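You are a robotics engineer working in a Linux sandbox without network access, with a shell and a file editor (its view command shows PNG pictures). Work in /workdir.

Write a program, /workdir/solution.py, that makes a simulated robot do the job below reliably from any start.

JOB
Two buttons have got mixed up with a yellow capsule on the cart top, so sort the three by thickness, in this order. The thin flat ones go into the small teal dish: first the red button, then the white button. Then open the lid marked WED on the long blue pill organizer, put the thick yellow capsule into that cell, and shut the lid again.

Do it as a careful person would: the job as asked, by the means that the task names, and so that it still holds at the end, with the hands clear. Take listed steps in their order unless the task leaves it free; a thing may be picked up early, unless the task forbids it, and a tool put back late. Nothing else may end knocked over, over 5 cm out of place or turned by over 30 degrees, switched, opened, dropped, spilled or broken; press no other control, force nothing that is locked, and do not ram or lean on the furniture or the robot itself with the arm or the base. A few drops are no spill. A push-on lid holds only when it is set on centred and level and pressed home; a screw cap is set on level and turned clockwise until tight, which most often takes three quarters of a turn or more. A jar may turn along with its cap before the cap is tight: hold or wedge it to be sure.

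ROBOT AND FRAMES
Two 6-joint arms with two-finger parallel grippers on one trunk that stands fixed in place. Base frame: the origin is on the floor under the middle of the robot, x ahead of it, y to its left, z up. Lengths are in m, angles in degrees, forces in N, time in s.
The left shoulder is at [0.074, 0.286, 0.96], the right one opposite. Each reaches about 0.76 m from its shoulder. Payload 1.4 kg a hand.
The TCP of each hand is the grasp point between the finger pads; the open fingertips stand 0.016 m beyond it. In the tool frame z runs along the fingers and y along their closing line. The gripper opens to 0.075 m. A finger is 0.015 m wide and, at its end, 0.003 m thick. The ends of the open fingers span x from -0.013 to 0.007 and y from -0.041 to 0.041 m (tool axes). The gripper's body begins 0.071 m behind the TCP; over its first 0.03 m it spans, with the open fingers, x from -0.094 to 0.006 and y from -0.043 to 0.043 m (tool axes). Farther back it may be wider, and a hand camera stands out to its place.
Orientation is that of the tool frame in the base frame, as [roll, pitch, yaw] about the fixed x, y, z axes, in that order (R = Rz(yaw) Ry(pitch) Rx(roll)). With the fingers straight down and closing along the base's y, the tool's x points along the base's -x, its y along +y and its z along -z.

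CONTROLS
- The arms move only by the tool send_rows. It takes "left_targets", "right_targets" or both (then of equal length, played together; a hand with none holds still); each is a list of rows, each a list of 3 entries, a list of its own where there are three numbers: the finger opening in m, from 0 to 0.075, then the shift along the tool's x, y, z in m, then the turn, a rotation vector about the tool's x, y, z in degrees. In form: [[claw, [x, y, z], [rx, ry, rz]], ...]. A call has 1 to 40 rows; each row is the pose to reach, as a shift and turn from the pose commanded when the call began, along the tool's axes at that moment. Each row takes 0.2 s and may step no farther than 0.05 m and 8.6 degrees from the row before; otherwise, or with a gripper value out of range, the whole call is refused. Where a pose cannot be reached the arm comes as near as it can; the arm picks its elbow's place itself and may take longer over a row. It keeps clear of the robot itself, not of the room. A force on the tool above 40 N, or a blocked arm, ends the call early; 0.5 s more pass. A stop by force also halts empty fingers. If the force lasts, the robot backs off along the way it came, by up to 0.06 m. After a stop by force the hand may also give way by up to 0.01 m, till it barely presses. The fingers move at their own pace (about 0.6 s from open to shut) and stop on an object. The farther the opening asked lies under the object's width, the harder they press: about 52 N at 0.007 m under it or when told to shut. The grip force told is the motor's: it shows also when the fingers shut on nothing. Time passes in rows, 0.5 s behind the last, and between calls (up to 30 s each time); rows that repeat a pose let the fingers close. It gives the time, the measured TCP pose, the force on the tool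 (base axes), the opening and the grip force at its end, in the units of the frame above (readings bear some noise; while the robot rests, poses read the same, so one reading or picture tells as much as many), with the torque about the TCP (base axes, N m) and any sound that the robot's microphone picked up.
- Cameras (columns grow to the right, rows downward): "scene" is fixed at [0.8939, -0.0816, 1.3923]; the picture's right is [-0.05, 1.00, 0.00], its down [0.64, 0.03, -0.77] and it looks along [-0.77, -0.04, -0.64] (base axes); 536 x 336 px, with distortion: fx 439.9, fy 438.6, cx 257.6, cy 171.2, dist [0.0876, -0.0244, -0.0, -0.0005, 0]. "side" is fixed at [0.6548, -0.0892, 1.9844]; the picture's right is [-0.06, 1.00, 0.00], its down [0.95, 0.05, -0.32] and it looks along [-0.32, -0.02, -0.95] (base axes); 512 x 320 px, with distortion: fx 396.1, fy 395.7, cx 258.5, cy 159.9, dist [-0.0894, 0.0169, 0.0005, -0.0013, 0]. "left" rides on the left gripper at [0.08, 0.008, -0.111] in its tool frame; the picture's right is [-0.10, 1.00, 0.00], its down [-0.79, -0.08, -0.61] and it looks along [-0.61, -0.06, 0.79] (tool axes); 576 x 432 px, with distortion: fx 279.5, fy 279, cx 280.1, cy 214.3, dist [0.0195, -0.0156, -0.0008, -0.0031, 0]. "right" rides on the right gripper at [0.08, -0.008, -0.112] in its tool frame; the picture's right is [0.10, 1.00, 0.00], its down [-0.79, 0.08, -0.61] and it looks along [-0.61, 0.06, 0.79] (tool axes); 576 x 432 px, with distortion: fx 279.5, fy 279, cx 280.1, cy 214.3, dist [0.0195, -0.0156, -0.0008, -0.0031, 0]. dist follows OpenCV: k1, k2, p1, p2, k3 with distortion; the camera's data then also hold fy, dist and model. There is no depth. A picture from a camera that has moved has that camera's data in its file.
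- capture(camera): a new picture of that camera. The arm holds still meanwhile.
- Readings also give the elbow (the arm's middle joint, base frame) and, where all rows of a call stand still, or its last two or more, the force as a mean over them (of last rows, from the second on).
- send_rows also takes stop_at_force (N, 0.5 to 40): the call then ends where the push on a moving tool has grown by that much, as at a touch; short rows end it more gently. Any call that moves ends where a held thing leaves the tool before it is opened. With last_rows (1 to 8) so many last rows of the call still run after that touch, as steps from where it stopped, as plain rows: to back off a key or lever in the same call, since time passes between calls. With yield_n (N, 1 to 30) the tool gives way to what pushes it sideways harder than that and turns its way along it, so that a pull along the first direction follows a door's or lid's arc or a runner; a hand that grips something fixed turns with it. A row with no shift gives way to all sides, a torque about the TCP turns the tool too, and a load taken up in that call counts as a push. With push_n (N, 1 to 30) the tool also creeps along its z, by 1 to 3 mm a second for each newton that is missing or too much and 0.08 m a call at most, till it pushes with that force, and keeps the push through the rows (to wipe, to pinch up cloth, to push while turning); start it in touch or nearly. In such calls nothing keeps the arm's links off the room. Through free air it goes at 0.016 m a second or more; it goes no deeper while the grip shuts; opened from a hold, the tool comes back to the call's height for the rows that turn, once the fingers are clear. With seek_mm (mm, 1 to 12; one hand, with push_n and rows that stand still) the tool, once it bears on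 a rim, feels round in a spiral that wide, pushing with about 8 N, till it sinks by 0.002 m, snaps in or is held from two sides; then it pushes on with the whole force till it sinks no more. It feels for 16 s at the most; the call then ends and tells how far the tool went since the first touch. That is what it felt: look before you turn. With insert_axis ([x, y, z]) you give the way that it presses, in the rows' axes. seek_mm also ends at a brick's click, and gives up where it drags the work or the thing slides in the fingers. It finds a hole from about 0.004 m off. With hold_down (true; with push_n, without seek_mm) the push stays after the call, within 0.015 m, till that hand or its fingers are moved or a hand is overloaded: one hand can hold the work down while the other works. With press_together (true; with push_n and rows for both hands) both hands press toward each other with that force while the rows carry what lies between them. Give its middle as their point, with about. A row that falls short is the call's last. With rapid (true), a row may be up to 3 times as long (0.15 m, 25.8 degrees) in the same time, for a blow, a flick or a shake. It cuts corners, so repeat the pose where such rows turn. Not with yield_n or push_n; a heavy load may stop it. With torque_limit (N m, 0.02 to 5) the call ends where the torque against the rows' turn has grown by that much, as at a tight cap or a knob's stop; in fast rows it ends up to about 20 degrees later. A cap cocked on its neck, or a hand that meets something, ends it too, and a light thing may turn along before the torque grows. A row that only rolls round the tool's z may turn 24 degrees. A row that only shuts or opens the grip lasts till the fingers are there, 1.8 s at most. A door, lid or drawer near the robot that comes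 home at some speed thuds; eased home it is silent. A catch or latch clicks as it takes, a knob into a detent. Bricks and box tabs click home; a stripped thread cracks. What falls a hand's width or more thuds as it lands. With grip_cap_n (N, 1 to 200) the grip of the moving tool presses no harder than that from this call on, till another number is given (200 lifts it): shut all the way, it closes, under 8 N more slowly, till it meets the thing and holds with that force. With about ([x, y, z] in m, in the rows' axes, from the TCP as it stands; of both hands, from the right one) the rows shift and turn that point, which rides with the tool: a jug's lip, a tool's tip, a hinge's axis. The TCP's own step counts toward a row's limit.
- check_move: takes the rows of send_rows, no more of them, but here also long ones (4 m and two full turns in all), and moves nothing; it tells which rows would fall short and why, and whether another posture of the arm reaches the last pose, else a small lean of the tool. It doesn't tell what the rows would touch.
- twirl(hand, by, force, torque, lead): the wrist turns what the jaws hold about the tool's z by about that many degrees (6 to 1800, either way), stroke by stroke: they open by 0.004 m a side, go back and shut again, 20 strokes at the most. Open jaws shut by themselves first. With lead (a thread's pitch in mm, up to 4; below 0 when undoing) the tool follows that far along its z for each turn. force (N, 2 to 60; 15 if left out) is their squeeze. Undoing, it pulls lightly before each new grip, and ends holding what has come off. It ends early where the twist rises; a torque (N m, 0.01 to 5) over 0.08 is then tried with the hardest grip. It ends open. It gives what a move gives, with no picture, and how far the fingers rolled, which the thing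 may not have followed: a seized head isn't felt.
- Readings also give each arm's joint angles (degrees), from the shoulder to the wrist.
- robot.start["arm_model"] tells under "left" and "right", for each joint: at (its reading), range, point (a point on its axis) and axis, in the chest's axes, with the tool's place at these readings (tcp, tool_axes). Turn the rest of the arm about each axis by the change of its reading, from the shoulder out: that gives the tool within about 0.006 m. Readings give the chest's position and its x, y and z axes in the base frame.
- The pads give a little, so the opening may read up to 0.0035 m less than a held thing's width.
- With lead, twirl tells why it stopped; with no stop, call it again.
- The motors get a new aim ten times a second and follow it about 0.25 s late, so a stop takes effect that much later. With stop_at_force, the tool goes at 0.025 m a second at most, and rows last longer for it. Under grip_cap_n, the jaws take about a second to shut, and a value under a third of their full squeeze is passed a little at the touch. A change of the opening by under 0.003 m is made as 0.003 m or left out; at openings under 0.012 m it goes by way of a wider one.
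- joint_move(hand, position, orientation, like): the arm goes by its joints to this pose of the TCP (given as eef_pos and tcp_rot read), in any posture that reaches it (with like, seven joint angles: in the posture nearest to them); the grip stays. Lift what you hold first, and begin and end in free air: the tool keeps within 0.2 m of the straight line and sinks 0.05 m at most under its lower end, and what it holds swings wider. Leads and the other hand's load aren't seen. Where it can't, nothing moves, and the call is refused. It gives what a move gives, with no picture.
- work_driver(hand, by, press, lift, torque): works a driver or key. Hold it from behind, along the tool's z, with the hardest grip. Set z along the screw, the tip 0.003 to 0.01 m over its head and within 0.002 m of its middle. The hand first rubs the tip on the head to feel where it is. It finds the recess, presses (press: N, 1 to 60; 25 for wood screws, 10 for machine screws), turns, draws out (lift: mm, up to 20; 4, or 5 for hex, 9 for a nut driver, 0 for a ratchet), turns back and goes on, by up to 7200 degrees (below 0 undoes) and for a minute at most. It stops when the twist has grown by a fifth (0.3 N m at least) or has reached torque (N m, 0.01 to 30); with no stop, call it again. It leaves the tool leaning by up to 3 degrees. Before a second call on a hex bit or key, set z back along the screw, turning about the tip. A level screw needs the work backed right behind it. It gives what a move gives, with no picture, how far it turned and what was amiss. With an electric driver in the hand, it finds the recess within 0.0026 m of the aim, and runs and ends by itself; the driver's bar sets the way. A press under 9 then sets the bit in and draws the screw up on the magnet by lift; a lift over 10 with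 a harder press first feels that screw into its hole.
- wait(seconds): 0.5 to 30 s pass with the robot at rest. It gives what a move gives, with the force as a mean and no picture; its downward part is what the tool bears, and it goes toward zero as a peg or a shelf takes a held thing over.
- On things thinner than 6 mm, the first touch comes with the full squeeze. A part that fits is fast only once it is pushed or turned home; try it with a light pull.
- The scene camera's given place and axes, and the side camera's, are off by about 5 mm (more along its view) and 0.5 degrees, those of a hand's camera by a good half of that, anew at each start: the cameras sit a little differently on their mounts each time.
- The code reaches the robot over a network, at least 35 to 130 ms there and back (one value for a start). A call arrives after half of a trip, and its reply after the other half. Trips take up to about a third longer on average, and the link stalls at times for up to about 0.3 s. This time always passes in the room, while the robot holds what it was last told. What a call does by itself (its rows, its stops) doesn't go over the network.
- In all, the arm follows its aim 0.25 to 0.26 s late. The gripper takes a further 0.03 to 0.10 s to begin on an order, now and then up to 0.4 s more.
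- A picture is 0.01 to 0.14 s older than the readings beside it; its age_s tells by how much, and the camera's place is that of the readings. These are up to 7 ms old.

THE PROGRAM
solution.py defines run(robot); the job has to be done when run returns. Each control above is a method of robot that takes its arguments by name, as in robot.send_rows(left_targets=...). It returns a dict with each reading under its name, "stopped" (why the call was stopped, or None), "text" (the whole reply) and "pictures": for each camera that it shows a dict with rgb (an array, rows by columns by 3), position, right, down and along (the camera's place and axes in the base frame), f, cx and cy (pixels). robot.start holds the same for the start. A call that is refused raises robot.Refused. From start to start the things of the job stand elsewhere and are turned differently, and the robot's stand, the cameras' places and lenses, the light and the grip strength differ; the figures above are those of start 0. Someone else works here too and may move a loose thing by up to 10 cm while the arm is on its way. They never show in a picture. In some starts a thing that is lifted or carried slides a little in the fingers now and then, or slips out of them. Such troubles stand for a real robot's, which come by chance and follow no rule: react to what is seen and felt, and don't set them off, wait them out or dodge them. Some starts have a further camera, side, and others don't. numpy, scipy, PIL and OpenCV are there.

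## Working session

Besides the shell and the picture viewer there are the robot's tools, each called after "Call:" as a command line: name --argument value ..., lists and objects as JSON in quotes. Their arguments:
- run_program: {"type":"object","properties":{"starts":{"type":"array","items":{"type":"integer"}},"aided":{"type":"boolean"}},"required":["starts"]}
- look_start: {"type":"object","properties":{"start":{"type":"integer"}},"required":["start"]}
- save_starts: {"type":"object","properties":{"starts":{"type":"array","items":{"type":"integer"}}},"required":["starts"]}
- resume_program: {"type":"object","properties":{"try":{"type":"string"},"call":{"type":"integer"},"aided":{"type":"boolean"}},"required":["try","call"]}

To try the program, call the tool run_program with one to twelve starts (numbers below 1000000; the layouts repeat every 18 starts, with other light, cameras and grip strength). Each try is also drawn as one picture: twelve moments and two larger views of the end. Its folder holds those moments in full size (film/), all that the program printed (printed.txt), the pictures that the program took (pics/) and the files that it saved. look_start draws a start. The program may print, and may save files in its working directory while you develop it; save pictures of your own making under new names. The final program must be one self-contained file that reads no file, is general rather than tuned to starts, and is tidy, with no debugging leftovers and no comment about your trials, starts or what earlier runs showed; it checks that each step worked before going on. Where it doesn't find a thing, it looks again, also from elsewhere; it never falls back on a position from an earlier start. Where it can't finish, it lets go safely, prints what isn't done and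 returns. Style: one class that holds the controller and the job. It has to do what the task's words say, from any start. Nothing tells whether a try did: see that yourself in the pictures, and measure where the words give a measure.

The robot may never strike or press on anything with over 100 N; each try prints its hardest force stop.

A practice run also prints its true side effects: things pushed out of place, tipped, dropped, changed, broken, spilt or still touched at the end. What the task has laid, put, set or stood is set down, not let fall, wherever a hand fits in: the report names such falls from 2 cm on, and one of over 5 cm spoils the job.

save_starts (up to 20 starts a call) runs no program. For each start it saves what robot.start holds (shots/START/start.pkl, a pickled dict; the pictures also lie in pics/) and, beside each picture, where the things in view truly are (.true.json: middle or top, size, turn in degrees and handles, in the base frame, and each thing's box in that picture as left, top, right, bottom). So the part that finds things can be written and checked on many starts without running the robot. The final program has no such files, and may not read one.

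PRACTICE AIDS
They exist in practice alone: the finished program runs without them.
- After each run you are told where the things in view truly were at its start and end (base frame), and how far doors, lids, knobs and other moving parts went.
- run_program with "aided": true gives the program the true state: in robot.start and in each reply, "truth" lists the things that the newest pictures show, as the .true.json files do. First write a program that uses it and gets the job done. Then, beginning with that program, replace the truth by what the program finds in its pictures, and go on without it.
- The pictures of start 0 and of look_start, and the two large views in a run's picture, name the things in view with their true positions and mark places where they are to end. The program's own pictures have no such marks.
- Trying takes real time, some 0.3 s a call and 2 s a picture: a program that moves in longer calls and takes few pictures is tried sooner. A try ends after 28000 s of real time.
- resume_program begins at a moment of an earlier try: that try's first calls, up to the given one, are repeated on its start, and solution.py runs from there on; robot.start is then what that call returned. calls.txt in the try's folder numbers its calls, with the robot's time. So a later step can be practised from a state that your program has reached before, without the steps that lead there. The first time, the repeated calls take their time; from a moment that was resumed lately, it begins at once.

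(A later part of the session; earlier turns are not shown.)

```bash
cd /workdir && wc -l src/*.py exp/all.py && cat build.sh && cat src/a_head.py src/a_init.py
```

```text
  256 src/a_head.py
   35 src/a_init.py
  328 src/b_vision.py
  141 src/c_motion.py
  124 src/d_plan.py
  122 src/dev.py
  380 src/e_job.py
    2 exp/all.py
 1388 total
#!/bin/sh
# build.sh [tail files]: concatenates the parts into solution.py
cd /workdir; cat src/a_head.py src/a_init.py src/b_vision.py src/c_motion.py $(ls src/d_*.py src/e_*.py 2>/dev/null) "$@" > solution.py; python3 -c "import ast;ast.parse(open('solution.py').read())"
"""Put two buttons into a dish and a capsule into the WED cell of a pill organizer.

The arms' readings are off by millimetres and degrees, so every picture is used twice: the
outlines of the known shapes tell where the things are, and also where the camera truly is.
Lengths are in metres and angles in degrees.
"""
from functools import lru_cache
from itertools import product
from types import SimpleNamespace

import cv2
import numpy as np
from scipy import ndimage
from scipy.optimize import least_squares
from scipy.spatial.transform import Rotation

HANDS = ("left", "right")
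SIDE = {"left": 1, "right": -1}
RED, WHITE, CAPSULE, DISH, ORGANIZER = "red button", "white button", "capsule", "dish", "organizer"
SMALL = (RED, WHITE, CAPSULE)
DAYS = ("SUN", "MON", "TUE", "WED", "THU", "FRI", "SAT")
UP = np.array([0.0, 0.0, 1.0])

# The organizer's frame: origin under its middle, x toward the hinges, y along the row of cells.
BODY = np.array([0.025, 0.126, 0.024])
CELL_PITCH, CELL_FLOOR = 0.0357, 0.004
LID_LENGTH, LID_WIDTH, LID_TOP = 0.0613, 0.034, 0.0256
HINGE_X, HINGE_Z = 0.0255, 0.025
BUTTON_RADIUS, BUTTON_HEIGHT = 0.0126, 0.003
CAPSULE_RADII = np.array([0.012, 0.005, 0.005])
DISH_RADIUS, DISH_FOOT, DISH_HEIGHT, DISH_FLOOR = 0.0502, 0.034, 0.0202, 0.006

# A finger's sections: place along the tool's z, its two edges in x, and its thickness.
FINGER = ((0.016, -0.0057, 0.0052, 0.0026), (-0.006, -0.028, 0.0037, 0.0079),
          (-0.024, -0.045, 0.005, 0.013), (-0.054, -0.075, 0.006, 0.023), (-0.071, -0.094, 0.006, 0.023))
FINGER_END = FINGER[0][0]
TIP = np.array([0.0, 0.0, FINGER_END])
HEEL = TIP + [FINGER[0][2], 0.0, 0.0]
OPEN, CARRY = 0.075, 0.04
JOINT_LAG = np.array([0.1, 0.55, 0.4, 0.2, 0.2, 0.2])
ELBOW, LEAST_BEND, MOST_LEAD = 2, 30.0, 8.3
JOINT_STIFFNESS = np.array([1.4, 1.4, 1.4, 0.35, 0.2, 0.2])


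def turn(axis, degrees):
    return Rotation.from_euler(axis, degrees, degrees=True).as_matrix()


def from_vector(degrees):
    return cv2.Rodrigues(np.radians(np.asarray(degrees, float)))[0]


def to_vector(matrix):
    return Rotation.from_matrix(matrix).as_rotvec(degrees=True)


def hand_axes(yaw, lean, roll=0.0):
    """Tool axes with the fingers leant from straight down toward a heading, then rolled."""
    return turn("z", yaw) @ turn("y", 180 - lean) @ turn("z", roll)


def between(start, end, step, swing, least=1):
    """Poses after one pose up to another, in steps of at most this length and this turn."""
    shift, spin = end[0] - start[0], to_vector(end[1] @ start[1].T)
    count = max(int(max(np.linalg.norm(shift) / step, np.linalg.norm(spin) / swing)) + 1, least)
    return [(start[0] + shift * k / count, from_vector(spin * k / count) @ start[1]) for k in range(1, count + 1)]


def box(xs, ys, zs):
    return np.array(list(product(xs, ys, zs)), float)


def ring(radius, height, count=32):
    angle = np.arange(count) * 2 * np.pi / count
    return np.c_[radius * np.cos(angle), radius * np.sin(angle), np.full(count, height)]


def ellipsoid(radii):
    slices = [ring(np.sin(a), np.cos(a), 20) for a in np.linspace(0.05, np.pi - 0.05, 15)]
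    return np.concatenate(slices)[:, ::-1] * radii


SOLIDS = {
    RED: np.r_[ring(BUTTON_RADIUS, 0), ring(BUTTON_RADIUS, BUTTON_HEIGHT)],
    WHITE: np.r_[ring(BUTTON_RADIUS, 0), ring(BUTTON_RADIUS, BUTTON_HEIGHT)],
    CAPSULE: ellipsoid(CAPSULE_RADII) + CAPSULE_RADII[2] * UP,
    DISH: np.r_[ring(DISH_FOOT, 0, 48), ring(DISH_RADIUS, DISH_HEIGHT, 48)],
}
LINES = [np.ones((1, 27), np.uint8), np.ones((27, 1), np.uint8), np.eye(21, dtype=np.uint8),
         np.eye(21, dtype=np.uint8)[::-1].copy()]


def organizer_solids(cell_y, lid_angle):
    """The body, the shut lids on either side of a cell, and that cell's lid."""
    front, end = HINGE_X - LID_LENGTH, 3 * CELL_PITCH + LID_WIDTH / 2
    lid = box((-LID_LENGTH, 0), (cell_y - LID_WIDTH / 2, cell_y + LID_WIDTH / 2),
              (BODY[2] - HINGE_Z, LID_TOP - HINGE_Z))
    solids = [box((-BODY[0], BODY[0]), (-BODY[1], BODY[1]), (0, BODY[2])),
              lid @ turn("y", lid_angle).T + [HINGE_X, 0, HINGE_Z]]
    for side in (-1, 1):
        solids.append(box((front, HINGE_X), (cell_y + side * LID_WIDTH / 2, side * end),
                          (BODY[2], LID_TOP)))
    return solids


def lid_point(radius, angle):
    """A point of the cell's lid, this far from the hinge."""
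    return [HINGE_X, 0, HINGE_Z] + turn("y", angle) @ [-radius, 0, 0]


def finger_solids(gap, sections):
    return [np.concatenate([box((far, near), (side * gap / 2, side * (gap / 2 + thick)), (z,))
                            for z, far, near, thick in sections]) for side in (-1, 1)]


@lru_cache
def hand_points(gap):
    """Points that outline the gripper, its camera and the wrist, in the tool's frame."""
    sections = np.array(FINGER)[::-1]
    points = []
    for z in np.arange(FINGER_END, sections[0, 0], -0.005):
        far, near, thick = (np.interp(z, sections[:, 0], sections[:, k]) for k in (1, 2, 3))
        points.append(box(np.linspace(far, near, 4), np.outer((-1, 1), (gap / 2, gap / 2 + thick)).ravel(), (z,)))
    points.append(box(np.linspace(-0.094, 0.02, 7), np.linspace(-0.048, 0.048, 7), (-0.071, -0.088, -0.105)))
    points.append(box((0.055, 0.08, 0.105), np.linspace(-0.028, 0.028, 4), np.linspace(-0.098, -0.145, 4)))
    points += [ring(radius, z, 12) for radius, z in ((0.04, -0.13), (0.04, -0.16), (0.06, -0.2))]
    return np.concatenate(points)


def tip_pose(point, axes, tip=TIP):
    """The pose that brings a point of the tool, by default between the fingertips, to a place."""
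    return point - axes @ tip, axes


def shifted(pose, shift):
    return pose[0] + shift, pose[1]


def box_distance(points, low, high):
    beyond = np.maximum(low - points, points - high)
    return np.linalg.norm(np.maximum(beyond, 0), axis=1) + np.minimum(beyond.max(1), 0)


def silhouette(solid, position, axes):
    local = (solid - position) @ axes
    flat = local[:, :2] / np.maximum(local[:, 2:], 0.01)
    return flat[cv2.convexHull(flat.astype(np.float32), returnPoints=False).ravel()]


def outline_error(rays, solids, position, axes):
    """Signed distance of image points, at unit focal length, from the solids' joint outline."""
    error = np.full(len(rays), np.inf)
    for solid in solids:
        hull = silhouette(solid, position, axes)
        edge = np.roll(hull, -1, 0) - hull
        normal = np.c_[edge[:, 1], -edge[:, 0]] / np.linalg.norm(edge, axis=1)[:, None]
        error = np.minimum(error, (rays @ normal.T - (normal * hull).sum(1)).max(1))
    return error


def soften(error, scale):
    """Residuals whose squares add up to a Cauchy loss."""
    return np.sign(error) * scale * np.sqrt(np.log1p((error / scale) ** 2))


def trace(mask, score, backdrop, reach=2.5):
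    """Subpixel points on the rim of a mask, where a trusted backdrop lies outside of it."""
    contours = cv2.findContours(mask.astype(np.uint8), cv2.RETR_EXTERNAL, cv2.CHAIN_APPROX_NONE)[0]
    if not contours:
        return np.zeros((0, 2))
    rim = np.concatenate(contours).reshape(-1, 2)
    smooth = cv2.GaussianBlur(mask.astype(np.float32), (0, 0), 1.5)
    normal = -np.c_[cv2.Sobel(smooth, -1, 1, 0)[rim[:, 1], rim[:, 0]],
                    cv2.Sobel(smooth, -1, 0, 1)[rim[:, 1], rim[:, 0]]]
    normal /= np.linalg.norm(normal, axis=1)[:, None] + 1e-9
    steps = np.linspace(-reach, reach + 1, 15)
    across = rim[:, None] + normal[:, None] * steps[:, None]
    value = ndimage.map_coordinates(score, [across[..., 1], across[..., 0]], order=1, mode="nearest")
    inside, outside = value[:, :2].mean(1), value[:, -2:].mean(1)
    share = np.clip((value - outside[:, None]) / (inside - outside + 1e-9)[:, None], 0, 1)
    offset = steps[0] + ((share[:, 1:] + share[:, :-1]) / 2 * np.diff(steps)).sum(1)
    beyond = rim + normal * (reach + 1.5)
    trusted = ndimage.map_coordinates(backdrop.astype(np.uint8), beyond.T[::-1], order=0) > 0
    return (rim + normal * offset[:, None])[trusted & (inside > outside) & normal.any(1)]


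def to_rays(view, pixels):
    if len(pixels) == 0:
        return np.zeros((0, 2))
    pixels = np.array(pixels, float).reshape(-1, 1, 2)
    return cv2.undistortPoints(pixels, view.matrix, view.dist).reshape(-1, 2)


def evidence(view, rim, mask):
    """Rays through the rim of a thing, and a few through its inside."""
    inside = np.argwhere(ndimage.binary_erosion(mask))[:, ::-1]
    return to_rays(view, rim), to_rays(view, inside[::len(inside) // 40 + 1])


def misfit(view, seen, solids, position, axes):
    """Pixels by which a rim lies off the solids' outline, and by which an inside lies beyond it."""
    error = outline_error(np.concatenate(seen), solids, position, axes) * view.focal
    return error[:len(seen[0])], np.maximum(error[len(seen[0]):], 0)


def to_pixels(view, points):
    """Where points of the room show in a view; far outside it if they can't be seen."""
    local = (np.asarray(points, float) - view.position) @ view.axes
    x, y = np.moveaxis(local[..., :2] / np.maximum(local[..., 2:], 1e-3), -1, 0)
    k1, k2, p1, p2, k3 = view.dist
    r2 = x * x + y * y
    gain = 1 + r2 * (k1 + r2 * (k2 + r2 * k3))
    bent = np.stack([x * gain + 2 * p1 * x * y + p2 * (r2 + 2 * x * x),
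                     y * gain + 2 * p2 * x * y + p1 * (r2 + 2 * y * y)], -1)
    pixels = bent * np.diag(view.matrix)[:2] + view.matrix[:2, 2]
    return np.where((r2 < 2.5)[..., None], pixels, -1e4)


def on_level(view, rays, height):
    """Where rays meet a level plane; very far off if they pass above it."""
    way = np.c_[rays, np.ones(len(rays))] @ view.axes.T
    return view.position + way * ((height - view.position[2]) / np.minimum(way[:, 2:], -1e-4))


def sample(view, image, points):
    """An image's values at a two-dimensional array of points of the room."""
    pixels = to_pixels(view, points).astype(np.float32)
    return cv2.remap(image.astype(np.float32), pixels[..., 0], pixels[..., 1], cv2.INTER_LINEAR)


def grid(xs, ys, height):
    return np.stack(np.broadcast_arrays(xs[:, None], ys[None, :], height), -1)


def colours(rgb):
    """Masks of the colours that matter, and for each thing a score that is high on it."""
    red, green, blue = np.moveaxis(rgb, -1, 0)
    r, g, b = np.moveaxis(cv2.GaussianBlur(rgb, (0, 0), 0.8), -1, 0)
    total = r + g + b + 15
    masks = {
        "wood": ((r - b) / total > 0.05) & (r > 20) & (g > 0.5 * r) & (g < 1.05 * r) & (g > b),
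        "bluish": (b - g) / total > -0.012,
        ORGANIZER: ((b - r) / total > 0.08) & ((b - g) / total > 0.06),
        DISH: ((g - r) / total > 0.07) & ((b - g) / total < 0.05) & (b > 0.65 * g),
        RED: ((r - g) / total > 0.24) & ((g - b) / total < 0.1),
    }
    near_wood = masks["wood"] & (cv2.blur(masks[ORGANIZER].astype(np.float32), (121, 121)) > 0.001)
    warmth = np.median(((r + g) / 2 / (b + 1))[near_wood]) if near_wood.any() else 2.0
    scores = {
        ORGANIZER: blue - red,
        DISH: green + blue - 2 * red,
        RED: red - 2 * green + blue,
        WHITE: rgb.min(2) - 0.8 / warmth * rgb.max(2),
        CAPSULE: (red + green) / 2 - 0.75 * warmth * blue,
    }
    return masks, scores

class PillSorter:
    """The controller and the job."""

    def __init__(self, robot):
        self.robot = robot
        self.reading = dict(robot.start)
        self.arms = {hand: self.make_arm(hand) for hand in HANDS}
        self.error = {camera: np.zeros(6) for camera in robot.start["pictures"]}
        self.aligned = set()
        self.top = self.reading["chest position"][2] - 0.15
        self.things = {}
        self.cell_y, self.lid_angle = 0.0, 0.0
        self.free_to = -np.inf
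        self.hand = None
        self.clicked = self.next_lid_lifted = False
        self.tried = []

    def make_arm(self, hand):
        model, picture = self.reading["arm_model"][hand], self.reading["pictures"][hand]
        joints = [k for k, axis in enumerate(model["axis"]) if any(axis)]
        chest, chest_axes = np.array(self.reading["chest position"]), np.array(self.reading["chest axes"])
        position, tool = self.read_pose(hand)
        place = tool.T @ (picture["position"] - position)
        axes = tool.T @ np.array([picture["right"], picture["down"], picture["along"]]).T
        return SimpleNamespace(
            joints=joints, angles=np.array(model["at"])[joints], limits=np.array(model["range"])[joints],
            points=np.array(model["point"])[joints] @ chest_axes + chest,
            axes=np.array(model["axis"])[joints] @ chest_axes, tcp=position, tool=tool,
            camera_given=place, camera_place=place, camera_axes=Rotation.from_matrix(axes).as_matrix(),
            calibrated=False, parked=False, gap=min(self.reading[hand + "_finger_gap"], OPEN), aim=(position, tool),
            lead=np.array([-JOINT_LAG, JOINT_LAG]), rising=np.zeros(len(joints), int))

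    def read_pose(self, hand):
        return np.array(self.reading[hand + "_eef_pos"]), turn("xyz", self.reading[hand + "_tcp_rot"])
```

```bash
cd /workdir && cat src/e_job.py
```

```text
    # ---- Looking about ----

    def park(self, hand):
        if not self.arms[hand].parked:
            side = SIDE[hand]
            self.travel(hand, tip_pose(np.array([0.26, side * 0.28, self.top + 0.15]), hand_axes(-side * 15, 14)), 0.12)
            self.arms[hand].parked = True

    def use(self, hand):
        """Let one hand work, with the other out of its way and its own camera calibrated."""
        self.park(HANDS[hand == "left"])
        self.hand, self.arms[hand].parked = hand, False
        for ahead in (0.01, 0.03, -0.09):
            if not self.arms[hand].calibrated and ORGANIZER in self.things:
                if hand not in self.aligned:
                    self.look_down(self.on_organizer([-0.05, 0, 0]))
                self.grip(hand, OPEN)
                self.look_down(self.on_organizer([ahead, -0.06 * (hand == "right"), 0]), 0.07, 25)

    def look_down(self, spot, height=0.12, lean=10):
        """Look at the cart top from over a spot, as nearly as the working hand may go there."""
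        hand = self.hand
        y = min(spot[1], 0.11 if hand == "right" else max(self.free_to - 0.12, 0.0))
        point = np.array([max(spot[0] - 0.02, 0.33), max(y, -0.11) if hand == "left" else y, self.top + height])
        view = self.choose(hand, [
            SimpleNamespace(gap=self.arms[hand].gap, pose=tip_pose(point, hand_axes(heading, lean + more)),
                            cost=0.3 * more + 0.1 * abs(heading))
            for heading, more in product((0, -20 * SIDE[hand]), range(0, 41, 5))], spare=5)
        if view:
            self.travel(hand, view.pose, 0.07)
        return self.look(hand)

    def search(self, name):
        """Look for a thing where it last was, then all over the cart top."""
        middle = self.things.get(ORGANIZER, [0.47, 0.0])[:2]
        spots = [self.things[name]] if name in self.things else []
        spots += [np.add(middle, step) for step in
                  ((-0.06, -0.1), (-0.06, 0.07), (0.05, -0.12), (-0.09, -0.22), (0.06, 0.04), (-0.12, -0.02))]
        if not any(name in self.look_down(spot).found for spot in spots):
            raise RuntimeError(f"the {name} is nowhere to be seen")

    def survey(self):
        pictures = self.robot.start["pictures"]
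        for _ in range(2):
            self.measure_top(self.make_view("scene", pictures["scene"]))
        self.measure(self.make_view("scene", pictures["scene"]), ())
        self.use("right")
        for name in (ORGANIZER, DISH):
            if name not in self.things:
                self.search(name)

    # ---- Picking and placing ----

    def holds(self, name):
        low, high = (0.005, 0.016) if name == CAPSULE else (0.015, 0.029)
        return low < self.reading[self.hand + "_finger_gap"] < high and self.feels_load(self.hand)

    def squeeze(self, name):
        """Close the fingers on a small thing. The first touch would crush the capsule,
        so the fingers are sent only a little under its width."""
        if name != CAPSULE:
            self.grip(self.hand, 0.0, 25.0)
            return
        for gap in 2 * CAPSULE_RADII[1] - np.array([0.0015, 0.0021, 0.0027]):
            self.grip(self.hand, gap + 0.006)
            self.grip(self.hand, gap, 7.0, rows=8)
            if self.reading[self.hand + "_grasp_force"] > 2:
                return

    def touch_down(self, pose):
        """Lower the fingertips till they bear lightly on what lies under this pose."""
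        depth, height = 0.003, np.inf
        for _ in range(3):
            if not self.glide(self.hand, [shifted(pose, -depth * UP)], 0.03, touching=True):
                return
            before, height = height, self.pose(self.hand)[0][2] - pose[0][2] - 0.005 * abs(pose[1][2, 0])
            if height < 0.001 or before - height < 0.0005:
                return
            depth += height

    def pick_up(self, name, plan_goal):
        """One attempt to take a small thing, if possible with a hand that also reaches its goal.
        Gives the grasp if the thing is held."""
        self.search(name)
        grasps = [grasp for hand in HANDS if (grasp := self.plan_grasp(hand, name))]
        if not grasps:
            raise RuntimeError(f"the {name} can't be reached")
        planned = self.things[name].copy()
        grasp = max(grasps, key=lambda g: g.merit + 3 * (g.hand == self.hand) + 15 * bool(plan_goal(g))
                    - 150 * max(-SIDE[g.hand] * planned[1] - 0.12, 0))
        hand = grasp.hand
        self.tried.append(grasp)
        self.use(hand)

        def over(height):
            place = self.things[name]
            return tip_pose(np.r_[place[:2], self.floor_under(name, place) + height], grasp.pose[1])

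        self.grip(hand, grasp.gap)
        self.travel(hand, over(0.045))
        for height in (0.02, 0.01):
            found = self.look(hand, SMALL if height > 0.01 else [name]).found
            turned = abs((self.things[name][2] - planned[2] + 90) % 180 - 90) * (name == CAPSULE)
            if name not in found or np.hypot(*(self.things[name] - planned)[:2]) > 0.012 or turned > 20:
                return None
            self.settle(hand, over(height), 0.003 if height > 0.01 else 0.001)
        self.touch_down(over(0.0))
        self.squeeze(name)
        if self.holds(name):
            self.glide(hand, [tip_pose(self.tip(hand) * [1, 1, 0] + (self.top + CARRY) * UP, grasp.pose[1])], 0.05)
        if self.holds(name):
            del self.things[name]
            self.tried.clear()
            return grasp
        self.release(grasp.gap)
        return None

    def release(self, gap):
        self.grip(self.hand, gap)
        self.glide(self.hand, [shifted(self.pose(self.hand), 0.04 * UP)], 0.05)

    def carry(self, name, *poses):
        """Take the held thing low over the cart top through these poses. Tells whether it is still held."""
        for pose in poses:
            if self.holds(name):
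                self.travel(self.hand, pose, CARRY)
        return self.holds(name)

    def set_down(self, name, goal):
        self.settle(self.hand, shifted(goal.pose, 0.012 * UP), 0.002)
        self.touch_down(goal.pose)
        self.things[name] = np.r_[self.tip(self.hand)[:2], goal.heading]
        self.release(goal.gap)

    def set_aside(self, name, grasp):
        goal = self.plan_aside(grasp)
        if not goal:
            raise RuntimeError(f"there is no room for the {name}")
        if self.carry(name, shifted(goal.pose, CARRY * UP)):
            self.set_down(name, goal)

    def move(self, name, plan_goal, put, arrived):
        """Take a small thing to its goal till it is seen there. A hand that doesn't reach
        the goal leaves the thing for the other hand."""
        for _ in range(8):
            grasp = self.pick_up(name, plan_goal)
            if grasp:
                (put if plan_goal(grasp) else self.set_aside)(name, grasp)
                if arrived(name):
                    return
        raise RuntimeError(f"the {name} couldn't be moved")

    # ---- The buttons ----

    def put_in_dish(self, name, grasp):
        """Set the held button down in the dish, going round the organizer's end."""
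        x, y, _ = self.in_organizer(self.tip(self.hand))
        if y > -BODY[1]:
            self.carry(name, tip_pose(self.on_organizer([x, -BODY[1] - 0.025, CARRY]), grasp.pose[1]))
        for _ in range(5):
            goal, planned = self.plan_dish(grasp), self.things[DISH].copy()
            if not goal:
                return self.set_aside(name, grasp)
            if not self.carry(name, shifted(goal.pose, (CARRY - DISH_FLOOR) * UP)):
                return
            if DISH not in self.look(self.hand, [other for other in (RED, WHITE) if other != name]).found:
                self.look("scene", ())
                continue
            shift = (self.things[DISH] - planned) * [1, 1, 0]
            if np.linalg.norm(shift) < 0.012:
                goal.pose = shifted(goal.pose, shift)
                return self.set_down(name, goal)
        self.set_aside(name, grasp)

    def seen_in_dish(self, name):
        self.search(name)
        return self.in_dish(self.things[name])

    def sort_button(self, name):
        self.move(name, self.plan_dish, self.put_in_dish, self.seen_in_dish)

    # ---- The lid ----

    def at_cell(self, point, plan, tip=TIP):
        """The planned way to hold the tool, with its tip at a point reckoned from the cell."""
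        return tip_pose(self.on_organizer(np.add(point, [0, self.cell_y, 0])),
                        turn("z", self.things[ORGANIZER][2]) @ plan.axes, tip)

    def look_at_lid(self):
        """Look at the organizer from above, and take the lid's angle from its outline."""
        for ahead in (0.0, -0.04, 0.03):
            view = self.look_down(self.on_organizer([ahead, self.cell_y, 0]))
            if ORGANIZER in view.found and view.anchored:
                self.measure_lid(view)
                return view
            self.look("scene", ())
        raise RuntimeError("the organizer is nowhere to be seen")

    def hold_organizer(self):
        """Bear on a shut lid with the right hand, for the organizer is light and loose."""
        point = [-0.012, -0.078, LID_TOP]
        plan = self.plan_at_cell("right", point, 0.0, [
            (heading, lean, 0, 0.1 * abs(heading - 75) + 0.3 * abs(lean - 34))
            for heading, lean in product(range(55, 96, 5), (26, 30, 34, 38))], spare=12)
        if not plan:
            raise RuntimeError("the organizer can't be held")
        self.arms["right"].parked = False
        self.grip("right", 0.0, 20.0)
        planned = self.things[ORGANIZER]
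        self.travel("right", self.at_cell(point + 0.035 * UP, plan), 0.07)
        if not self.organizer_stays(planned):
            return False
        self.settle("right", self.at_cell(point + 0.012 * UP, plan), 0.002)
        self.glide("right", [self.at_cell(point + 0.003 * UP, plan)], 0.02, touching=True)
        return self.bear("right", -8 * UP) and self.bear("right", -16 * UP) and self.organizer_stays(planned)

    def organizer_stays(self, place):
        found = self.look("left", ()).found
        return ORGANIZER in found and np.all(np.abs(self.things[ORGANIZER] - place) < [0.01, 0.01, 5])

    def undo_catch(self, plan, offset):
        """With the jaws slanting, one finger gets under the lid's lip and the other onto the next
        lid, which is thus kept shut. Squeezing lifts the lip till the catch gives."""
        y = offset - 0.0225
        self.settle("left", self.at_cell([-0.055, y, 0.035], plan), 0.003)
        self.settle("left", self.at_cell([-0.046, y, 0.025], plan), 0.001)
        self.glide("left", [self.at_cell([-0.0235, y, 0.025], plan)], 0.02, touching=True)
        self.grip("left", 0.02)
        for force in (5, 12):
            self.bear("left", -force * UP)
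        height = self.pose("left")[0][2]
        for gap in (0.0165, 0.013, 0.0095, 0.006):
            calm = self.grip("left", gap, 55.0, rows=4) and self.pose("left")[0][2] < height + 0.006
            if not calm or self.reading["left_finger_gap"] < 0.0125 - abs(offset):
                break
        self.next_lid_lifted |= not calm
        self.grip("left", plan.gap)
        self.glide("left", [self.at_cell([-0.05, y, 0.033], plan), self.at_cell([-0.065, y, 0.045], plan)], 0.04)
        self.grip("left", 0.04)

    def swing_lid(self, plan):
        """Raise the lid on the lower finger. A finger that stays behind tells that the catch still holds."""
        finger = TIP + [0, self.arms["left"].gap / 2, 0]
        before, under = (self.at_cell([x, -0.005, 0.016], plan, finger) for x in (-0.046, -0.028))
        arc = [self.at_cell(lid_point(0.052, angle) - [0, 0.004, 0], plan, finger) for angle in range(10, 107, 16)]
        self.settle("left", before, 0.002)
        self.glide("left", [under], 0.03, touching=True)
        self.glide("left", arc[:2], 0.03, touching=True)
        if arc[1][0][2] - self.pose("left")[0][2] < 0.01:
            self.glide("left", arc[2:], 0.04, touching=True)
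            self.lid_angle = 104.0
        else:
            self.glide("left", [under, before], 0.03, touching=True)
        self.glide("left", [self.at_cell([-0.065, 0, 0.09], plan, finger)], 0.05)

    def plan_catch(self):
        plan = self.plan_at_cell("left", [-0.0245, -0.024, 0.025], 0.026, [
            (heading, lean, -69, abs(heading + 3) + abs(lean - 65))
            for heading, lean in product((-13, -8, -3, 2, 7), (59, 62, 65))], (ORGANIZER, CAPSULE))
        if not plan:
            raise RuntimeError("the lid can't be reached")
        return plan

    def lid_is_free(self, name):
        """Whether a thing is seen to lie out of the way of the hand that undoes the catch."""
        self.search(name)
        plan = self.plan_catch()
        others = [other for other in self.things if other != name]
        return min(self.clearance(self.at_cell([x, -0.024, 0.025], plan), plan.gap, others)
                   for x in (-0.046, -0.0245)) > 0.008

    def open_lid(self):
        self.use("left")
        if not self.lid_is_free(CAPSULE):
            self.move(CAPSULE, self.plan_aside, self.set_aside, self.lid_is_free)
            self.use("left")
        self.look_at_lid()
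        for offset in (0.0, 0.002, -0.002, 0.004, -0.004):
            plan = self.plan_catch()
            self.grip("left", plan.gap)
            self.travel("left", self.at_cell([-0.075, -0.055, 0.065], plan), 0.06)
            if self.hold_organizer():
                self.undo_catch(plan, offset)
                self.bear("right", -14 * UP)
                self.look("left", ())
                self.swing_lid(plan)
            self.bear("right", -3 * UP)
            self.glide("right", [shifted(self.pose("right"), 0.05 * UP)], 0.05)
            self.use("left")
            self.look_at_lid()
            if self.lid_angle > 90:
                return
            if self.lid_angle > 0:
                self.lower_lid(self.plan_press())
                self.look_at_lid()
        raise RuntimeError("the lid doesn't open")

    def plan_press(self):
        plan = self.plan_at_cell(self.hand, [0.07, 0.0, 0.066], 0.0,
                                 [(0, lean, 0, 0.3 * abs(lean - 18)) for lean in range(10, 51, 2)], spare=15, tip=HEEL)
        if not plan:
            raise RuntimeError("the open lid can't be reached")
        return plan

    def lower_lid(self, plan):
        """Push the lid down from behind with shut fingers."""
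        hand, behind = self.hand, np.array([0.07, 0.0, 0.066])
        self.grip(hand, 0.0, 20.0)
        self.travel(hand, self.at_cell(behind + 0.045 * UP, plan, HEEL), 0.11)
        self.look(hand, ())
        self.settle(hand, self.at_cell(behind + 0.03 * UP, plan, HEEL), 0.004)
        way = [behind] + [lid_point(0.043, angle) + 0.003 * UP for angle in (90, 70, 50, 30, 14)]
        self.glide(hand, [self.at_cell(point, plan, HEEL) for point in way], 0.04, touching=True)
        self.lid_angle = 0.0

    def press_lid(self, plan, y, most):
        """Press a lid home, over the organizer's base so as not to tip it.
        Gives the force at which its catch clicked, if it did."""
        hand, way = self.hand, turn("z", self.things[ORGANIZER][2]) @ [0.12, 0, -1]
        self.clicked = False
        self.settle(hand, self.at_cell([-0.018, y, 0.048], plan, HEEL), 0.0015)
        self.glide(hand, [self.at_cell([-0.018, y, 0.028], plan, HEEL)], 0.02, touching=True)
        for force in (5, 9, 13, 17, 21, 26, 31, 36):
            self.bear(hand, force * way, briefly=force > 20)
            if self.clicked or force > most:
                break
        self.bear(hand, 3 * way)
        self.glide(hand, [shifted(self.pose(hand), 0.05 * UP)], 0.04)
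        return force if self.clicked else None

    def shut_lid(self):
        for _ in range(3):
            self.look_at_lid()
            plan = self.plan_press()
            self.lower_lid(plan)
            force = self.press_lid(plan, 0.0, np.inf)
            if force:
                if self.next_lid_lifted:
                    self.press_lid(plan, -CELL_PITCH, force)
                return
        raise RuntimeError("the lid doesn't click shut")

    # ---- The capsule ----

    def put_in_cell(self, name, grasp):
        """Bring the held capsule over the cell from the front and let it go inside."""
        hand, plan = self.hand, self.plan_cell(grasp)
        if not self.carry(name, self.at_cell([-0.065, 0, CARRY], plan)):
            return
        for point, within in (([-0.002, 0, CARRY], 0.002), ([-0.002, 0, 0.033], 0.0008)):
            self.look(hand, ())
            self.settle(hand, self.at_cell(point, plan), within)
        if self.holds(name):
            self.glide(hand, [self.at_cell([-0.002, 0, 0.013], plan)], 0.02, touching=True)
            self.release(max(self.reading[hand + "_finger_gap"] + 0.005, 0.014))

    def seen_in_cell(self, name):
        return self.cell_is_filled(self.look_down(self.on_organizer([0.04, self.cell_y, 0]), 0.11))

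    def fill_cell(self):
        self.move(CAPSULE, self.plan_cell, self.put_in_cell, self.seen_in_cell)

    # ---- The job ----

    def work(self):
        steps = [("find the things", self.survey),
                 ("put the red button into the dish", lambda: self.sort_button(RED)),
                 ("put the white button into the dish", lambda: self.sort_button(WHITE)),
                 ("open the WED lid", self.open_lid),
                 ("put the capsule into the WED cell", self.fill_cell),
                 ("shut the WED lid", self.shut_lid)]
        try:
            while steps:
                steps[0][1]()
                del steps[0]
        except (RuntimeError, self.robot.Refused) as trouble:
            print(f"Stopped, as {trouble}. Not done: {', '.join(words for words, _ in steps)}.")
        for hand in HANDS:
            self.park(hand)
```

```bash
cd /workdir && cat src/b_vision.py
```

```text
    # ---- Seeing ----

    def make_view(self, camera, picture):
        """A picture with its colours sorted and its camera where it is believed to be."""
        axes = np.array([picture["right"], picture["down"], picture["along"]], float).T
        view = SimpleNamespace(
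            camera=camera, rgb=picture["rgb"].astype(np.float32), focal=picture["f"],
            matrix=np.array([[picture["f"], 0, picture["cx"]],
                             [0, picture.get("fy", picture["f"]), picture["cy"]], [0, 0, 1]], float),
            dist=np.array(picture.get("dist", np.zeros(5)), float),
            read_axes=Rotation.from_matrix(axes).as_matrix(),
            pivot=np.array(picture["position"], float), tool=np.eye(3), error=self.error[camera],
            found={}, anchored=False)
        if camera in HANDS:
            arm = self.arms[camera]
            view.tool = view.read_axes @ arm.camera_axes.T
            view.pivot = view.pivot - view.tool @ arm.camera_given
        view.masks, view.scores = colours(view.rgb)
        view.clear = ~self.own_fingers(view)
        view.position, view.axes = self.camera_pose(view, self.error[camera])
        return view

    def own_fingers(self, view):
        """A generous mask of the gripper in its own camera's picture."""
        mask = np.zeros(view.rgb.shape[:2], np.uint8)
        if view.camera not in HANDS:
            return mask > 0
        arm, gap = self.arms[view.camera], self.reading[view.camera + "_finger_gap"]
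        lens = SimpleNamespace(matrix=view.matrix, dist=view.dist, position=arm.camera_place, axes=arm.camera_axes)
        parts = finger_solids(gap, FINGER[:2]) + finger_solids(gap, FINGER[1:])
        for part in parts + [box((-0.094, 0.0), (-0.06, 0.06), (-0.071, -0.09))]:
            cv2.fillConvexPoly(mask, cv2.convexHull(to_pixels(lens, part).astype(np.int32)), 1)
        margin = 5 if arm.calibrated else 21
        return cv2.dilate(mask, np.ones((margin, margin))) > 0

    def camera_pose(self, view, error):
        """The camera's pose if its readings are off by this shift (mm) and turn."""
        tilt = from_vector(error[3:])
        lever = view.tool @ self.arms[view.camera].camera_place if view.camera in HANDS else np.zeros(3)
        return view.pivot + error[:3] / 1000 + tilt @ lever, tilt @ view.read_axes

    def floor_under(self, name, place):
        return self.top + (DISH_FLOOR if name in SMALL and self.in_dish(place) else 0.0)

    def in_dish(self, place):
        return DISH in self.things and np.hypot(*(place[:2] - self.things[DISH][:2])) < 0.042

    def solids(self, name, place, floor):
        """A thing's convex parts at a place (x, y, yaw)."""
        parts = organizer_solids(self.cell_y, self.lid_angle) if name == ORGANIZER else [SOLIDS[name]]
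        spin = from_vector(place[2] * UP)
        return [part @ spin.T + [place[0], place[1], floor] for part in parts]

    def blobs(self, view, name, least_area):
        """Masks of the patches of a thing's colour that could lie within reach, largest first."""
        count, labels, stats, middles = cv2.connectedComponentsWithStats(view.masks[name].astype(np.uint8))
        spots = on_level(view, to_rays(view, middles), self.top)
        return [labels == k for k in np.argsort(-stats[:, cv2.CC_STAT_AREA])
                if k and stats[k, cv2.CC_STAT_AREA] >= least_area
                and 0.2 < spots[k, 0] < 0.8 and abs(spots[k, 1]) < 0.55]

    def fit_alone(self, view, name, seen, guess, freedom):
        """Fit one thing to what is seen of it. Its size may differ by the freedom, as if it lay
        at another height. Gives its place, that size, the rim's misfit and the fit's cost."""
        floor = self.floor_under(name, guess)

        def errors(values):
            middle = np.array([values[0] / 1000, values[1] / 1000, floor])
            solids = [middle + (solid - middle) * (1 + values[3] / 100)
                      for solid in self.solids(name, [middle[0], middle[1], values[2]], floor)]
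            return misfit(view, seen, solids, view.position, view.axes)

        def residuals(values, width):
            return np.r_[soften(np.concatenate(errors(values)), width),
                         values[3] / (100 * freedom), (values[2] - guess[2]) / 100]

        values = np.r_[guess[:2] * 1000, guess[2], 0.0]
        for width in (20.0, 1.5):
            fit = least_squares(residuals, values, args=(width,), xtol=1e-5, ftol=1e-4, max_nfev=25)
            values = fit.x
        error, along = np.abs(errors(values)[0]), np.r_[8 * turn("z", values[2])[:2, 1], 0, 0]
        slid = np.minimum(np.abs(errors(values + along)[0]), np.abs(errors(values - along)[0]))
        return SimpleNamespace(place=np.r_[values[:2] / 1000, values[2]], size=1 + values[3] / 100, seen=seen,
                               error=error, cost=fit.cost, at_ends=((error < 1.5) & (slid > 2)).sum())

    def perimeter(self, view, name, place):
        solid = np.concatenate(self.solids(name, place, self.floor_under(name, place)))
        hull = silhouette(solid, view.position, view.axes)
        return np.linalg.norm(np.roll(hull, 1, 0) - hull, axis=1).sum() * view.focal

    def trace_organizer(self, view):
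        """What is seen of the organizer, and its blue pixels as points at the height of its lids."""
        blobs = self.blobs(view, ORGANIZER, 120)
        if not blobs:
            return None, None
        spots = [on_level(view, to_rays(view, np.argwhere(b)[::5, ::-1]), self.top + 0.02)[:, :2]
                 for b in blobs]
        near = [k for k, s in enumerate(spots) if np.hypot(*(s.mean(0) - spots[0].mean(0))) < 0.25]
        core = np.any([blobs[k] for k in near], 0)
        reach = 0.025 * view.focal / np.linalg.norm(view.position - [*spots[0].mean(0), self.top])
        walls = view.masks["bluish"] & view.clear & ~view.masks[DISH] & ~view.masks[RED]
        walls &= ndimage.distance_transform_edt(~core) < reach
        mask = ndimage.binary_propagation(core, mask=core | ndimage.binary_opening(walls))
        rim = trace(mask, view.scores[ORGANIZER], view.masks["wood"] & view.clear)[::2]
        if len(rim) < 40:
            return None, None
        return evidence(view, rim, core), np.concatenate([spots[k] for k in near])

    def find_organizer(self, view):
        """Fit the organizer from where it last was, or anew if that is clearly better."""
        seen, spots = self.trace_organizer(view)
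        if not seen:
            return None
        corners = cv2.boxPoints(cv2.minAreaRect(spots.astype(np.float32)))
        side = max(corners[1] - corners[0], corners[2] - corners[1], key=np.linalg.norm)
        guess = np.r_[corners.mean(0), np.degrees(np.arctan2(side[1], side[0])) % 180 - 90]
        fit = self.fit_alone(view, ORGANIZER, seen, guess, 0.01)
        if ORGANIZER in self.things:
            unmoved = self.fit_alone(view, ORGANIZER, seen, self.things[ORGANIZER], 0.01)
            fit = unmoved if unmoved.cost < 1.1 * fit.cost + 10 else fit
        view.anchored = fit.at_ends > 8
        if not view.anchored:
            if ORGANIZER not in self.things:
                return None
            fit.place = self.things[ORGANIZER]
        return fit if np.percentile(fit.error, 60) < 4 else None

    def find_dish(self, view):
        blobs = self.blobs(view, DISH, 150)
        if not blobs:
            return None
        rim = trace(blobs[0], view.scores[DISH], view.masks["wood"] & view.clear)[::2]
        if len(rim) < 15:
            return None
        seen = evidence(view, rim, blobs[0])
        guess = np.r_[on_level(view, seen[1], self.top + DISH_HEIGHT).mean(0)[:2], 0]
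        fit = self.fit_alone(view, DISH, seen, guess, 0.02)
        share = 2 * (fit.error < 2).sum() / self.perimeter(view, DISH, fit.place)
        return fit if share > 0.3 and abs(fit.size - 1) < 0.15 else None

    def spots_that_stand_out(self, view, name, score):
        """Points on the cart top where a thing's score peaks, with the scores in and around each."""
        middle = self.things[ORGANIZER]
        xs = np.arange(middle[0] - 0.24, middle[0] + 0.22, 0.0015)
        ys = np.arange(middle[1] - 0.45, middle[1] + 0.35, 0.0015)
        points = grid(xs, ys, self.top + 0.004)
        flat = cv2.GaussianBlur(sample(view, np.maximum(score, -15), points), (0, 0), 1.2)
        span = 13 if name == CAPSULE else 23
        around = np.max([cv2.morphologyEx(flat, cv2.MORPH_OPEN, line) for line in LINES], 0)
        allowed = view.masks[RED] if name == RED else ~(view.masks[RED] | view.masks[ORGANIZER])
        lids = cv2.morphologyEx(view.masks[ORGANIZER].astype(np.uint8), cv2.MORPH_CLOSE, np.ones((9, 9)))
        rise = cv2.GaussianBlur(flat - around, (0, 0), span / 9)
        rise *= sample(view, allowed & (lids == 0), points) > 0.5
        peaks = np.argwhere((rise == ndimage.maximum_filter(rise, span)) & (rise > 8))
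        peaks = sorted(map(tuple, peaks), key=lambda p: -rise[p])[:8]
        return [(points[p], flat[p], around[p]) for p in peaks]

    def find_small(self, view, name):
        """Look for a small thing by its colour's strength, and by its share, which shadows leave alone."""
        strength = cv2.GaussianBlur(view.scores[name], (0, 0), 0.8)
        share = 180 * strength / (cv2.GaussianBlur(view.rgb.max(2), (0, 0), 0.8) + 35)
        fits = [self.fit_small(view, name, smooth, *spot)
                for smooth in (strength, share) for spot in self.spots_that_stand_out(view, name, smooth)]
        return max(filter(None, fits), key=lambda fit: fit.merit, default=None)

    def fit_small(self, view, name, smooth, point, inside, outside):
        """The fit to a spot's outline, if that has the colour, size and shape of a small thing."""
        column, row = np.round(to_pixels(view, point)).astype(int)
        radius = 0.0125 * view.focal / ((point - view.position) @ view.axes[:, 2])
        rows, columns = np.ogrid[:smooth.shape[0], :smooth.shape[1]]
        distance = np.hypot(rows - row, columns - column)
        window, pale = distance < 2.2 * radius + 3, view.rgb.min(2)
        if not (window & (distance > 1.3 * radius)).any():
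            return None
        glints = 1.2 * (name != WHITE) * np.maximum(pale - np.percentile(pale[window & (distance > 1.3 * radius)], 92), 0)
        score, smooth = view.scores[name] + glints, smooth + cv2.GaussianBlur(glints, (0, 0), 0.8)
        mask = ndimage.binary_fill_holes((smooth > (inside + outside) / 2) & window)
        labels = cv2.connectedComponents(mask.astype(np.uint8), connectivity=4)[1]
        label = ndimage.map_coordinates(labels, [[row], [column]], order=0)[0]
        mask = labels == label
        if not label or not self.has_colour(name, view.rgb[mask].mean(0)):
            return None
        backdrop = view.masks["wood"] | view.masks[DISH] | (name != WHITE) & (pale > 100)
        rim = trace(mask, score, backdrop, np.clip(radius / 7, 1.5, 2.5))
        if len(rim) < 10:
            return None
        spots = on_level(view, to_rays(view, np.argwhere(mask)[:, ::-1]), point[2])[:, :2]
        lengthwise = np.linalg.eigh(np.cov(spots.T))[1][:, 1]
        guess = np.r_[spots.mean(0), np.degrees(np.arctan2(lengthwise[1], lengthwise[0]))]
        fit = self.fit_alone(view, name, evidence(view, rim, mask), guess, 0.03)
        good = fit.error < 0.6 + radius / 40
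        share = min(1.0, 1.1 * good.sum() / self.perimeter(view, name, fit.place))
        fit.merit = np.sqrt(inside - outside) * share * good.mean()
        view.debug.append((name, fit.place, fit.size, share, good.mean(), inside - outside))
        return fit if share > 0.42 and good.mean() > 0.6 and abs(fit.size - 1) < 0.15 and fit.merit > 1.6 else None

    @staticmethod
    def has_colour(name, rgb):
        red, green, blue = rgb
        if name == WHITE:
            return rgb.min() > 0.62 * rgb.max() and rgb.min() > 40
        if name == CAPSULE:
            return 0.52 * red < green < 1.05 * red and blue < 0.62 * green
        return green < 0.55 * red

    def adjust(self, view, found, doubt):
        """Fit the camera's error and the found things' places together to their outlines.
        A thing far from where it was last seen counts as moved."""
        floors = [self.floor_under(name, fit.place) for name, fit in found.items()]
        scale = np.array([1000, 1000, 1])
        before = self.error[view.camera]

        def residuals(values, width):
            position, axes = self.camera_pose(view, values[:6])
            parts = [(values[:6] - before) / np.repeat(doubt, 3)]
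            for (name, fit), floor, place in zip(found.items(), floors, values[6:].reshape(-1, 3)):
                error = misfit(view, fit.seen, self.solids(name, place / scale, floor), position, axes)
                trust = {ORGANIZER: 15, CAPSULE: 1.5}.get(name, 4)
                parts.append(soften(np.concatenate(error), width) * trust / np.sqrt(len(error[0])))
                shift = place - self.things.get(name, fit.place) * scale
                parts.append(soften(shift[:2] / 3, 2 * width) * (name in self.things))
                if name == ORGANIZER:
                    parts.append([soften(shift[2], 1.5), 0.0 if view.anchored else 10 * shift[1]])
                else:
                    parts.append([(place[2] - fit.place[2]) / 100])
            return np.concatenate(parts)

        values = np.r_[view.error, np.concatenate([fit.place * scale for fit in found.values()])]
        for width in (4.0, 0.8):
            values = least_squares(residuals, values, args=(width,), xtol=1e-5, ftol=1e-4, max_nfev=20).x
        view.error = values[:6]
        view.position, view.axes = self.camera_pose(view, view.error)
        for fit, place in zip(found.values(), values[6:].reshape(-1, 3)):
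            fit.place = place / scale

    def measure(self, view, names):
        """Update the camera's error and the places of the big things and these small ones."""
        view.debug = []
        doubt = (3.0, 1.0) if view.camera in self.aligned else (10.0, 4.0)
        if view.camera not in HANDS:
            doubt = (4.0, 0.4)
        found = {ORGANIZER: self.find_organizer(view), DISH: self.find_dish(view)}
        found = {name: fit for name, fit in found.items() if fit}
        if found:
            self.adjust(view, found, doubt)
        if ORGANIZER in found:
            self.things.setdefault(ORGANIZER, found[ORGANIZER].place)
            self.aligned.add(view.camera)
        if ORGANIZER in self.things:
            found.update({name: fit for name in names if (fit := self.find_small(view, name))})
        if found:
            self.adjust(view, found, doubt)
        self.error[view.camera], view.found = view.error, found
        self.things.update({name: fit.place for name, fit in found.items()})
        if ORGANIZER in found:
            self.measure_room(view)
        return view

    def measure_lid(self, view):
        """Take the lid's angle from the organizer's outline. A lid that is just ajar looks shut."""
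        def cost(angle):
            self.lid_angle = angle
            solids = self.solids(ORGANIZER, self.things[ORGANIZER], self.top)
            error = np.concatenate(misfit(view, view.found[ORGANIZER].seen, solids, view.position, view.axes))
            return (soften(error, 2.0) ** 2).sum() + 30 * (angle > 0)

        self.lid_angle = min([0, *range(30, 113, 2)], key=cost)

    def cell_is_filled(self, view):
        """Whether a patch of the capsule's colour shows in the open cell."""
        points = grid(np.arange(-0.024, 0.024, 0.001), self.cell_y + np.arange(-0.015, 0.0151, 0.001), 0.012)
        red, green, blue = np.moveaxis(sample(view, view.rgb, self.on_organizer(points)), -1, 0)
        view.yellow = ((red + green) / 2 > 1.3 * blue + 4).sum()
        return ORGANIZER in view.found and view.yellow > 60

    def measure_room(self, view):
        """Note how far to the left the cart top is seen to be bare. Mirrored wood looks darker."""
        x, y, _ = self.things[ORGANIZER]
        ys = y + np.arange(0, 0.43, 0.003)
        wood = sample(view, view.masks["wood"] * view.rgb[..., 0], grid(x + np.arange(0, 0.14, 0.005), ys, self.top))
        bare = (wood > 0.72 * np.percentile(wood[:, ys < y + BODY[1]], 85)).mean(0) > 0.2
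        self.free_to = max(self.free_to, ys[np.argmin(np.r_[(bare | (ys < y + BODY[1] + 0.01))[:-1], False])])

    def measure_top(self, view):
        """Take the cart top's height from how long the organizer looks."""
        fit = self.find_organizer(view)
        if fit:
            size = self.fit_alone(view, ORGANIZER, fit.seen, fit.place, 1.0).size
            self.top = view.position[2] - (view.position[2] - self.top) / size

    def calibrate_camera(self, view):
        """Find the hand camera's true place on the hand from the open fingertips' outlines."""
        arm = self.arms[view.camera]
        tips = finger_solids(arm.gap, FINGER[:2])
        red, _, blue = np.moveaxis(view.rgb, -1, 0)
        lit = 2 * red - blue
        tool = SimpleNamespace(matrix=view.matrix, dist=view.dist, position=arm.camera_place, axes=arm.camera_axes)
        outlines = []
        for tip in tips:
            end, root = to_pixels(tool, [tip[:4].mean(0), tip[4:].mean(0)])
            window = np.zeros(lit.shape, np.uint8)
            cv2.circle(window, tuple(int(v) for v in end), 55, 1, -1)
            smooth = cv2.GaussianBlur(lit, (0, 0), 0.8)
            level = np.percentile(smooth[window > 0], [4, 60])
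            mask = (smooth < level @ [0.6, 0.4]) & ~view.masks[ORGANIZER] & ~view.masks[DISH] & (window > 0)
            labels = cv2.connectedComponents(cv2.morphologyEx(mask.astype(np.uint8), cv2.MORPH_OPEN, np.ones((2, 2))))[1]
            under = labels[int(root[1]), int(root[0]) - 12:int(root[0]) + 13]
            if not under.any():
                return
            mask = mask & ndimage.binary_dilation(labels == np.bincount(under[under > 0]).argmax())
            rim = trace(mask, -lit, view.masks["wood"] & (smooth > level.mean()))
            rim = rim[np.linalg.norm(rim - end, axis=1) < 45]
            if len(rim) < 40:
                return
            outlines.append(rim[rim[:, 1] < rim[:, 1].min() + 28])
        rays = [to_rays(view, rim) for rim in outlines]

        def errors(shift):
            return [outline_error(r, [tip], arm.camera_given + shift / 1000, arm.camera_axes) * view.focal
                    for r, tip in zip(rays, tips)]

        shift = np.zeros(3)
        for width in (8.0, 0.8):
            shift = least_squares(lambda s: np.r_[soften(np.concatenate(errors(s)), width), s / 5], shift).x
        view.tipdebug = (shift, [(len(e), (np.abs(e) < 1).mean()) for e in errors(shift)], rays)
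        if all((np.abs(e) < 1).sum() > 42 for e in errors(shift)) and np.abs(shift).max() < 12:
            arm.camera_place, arm.calibrated = arm.camera_given + shift / 1000, True
```

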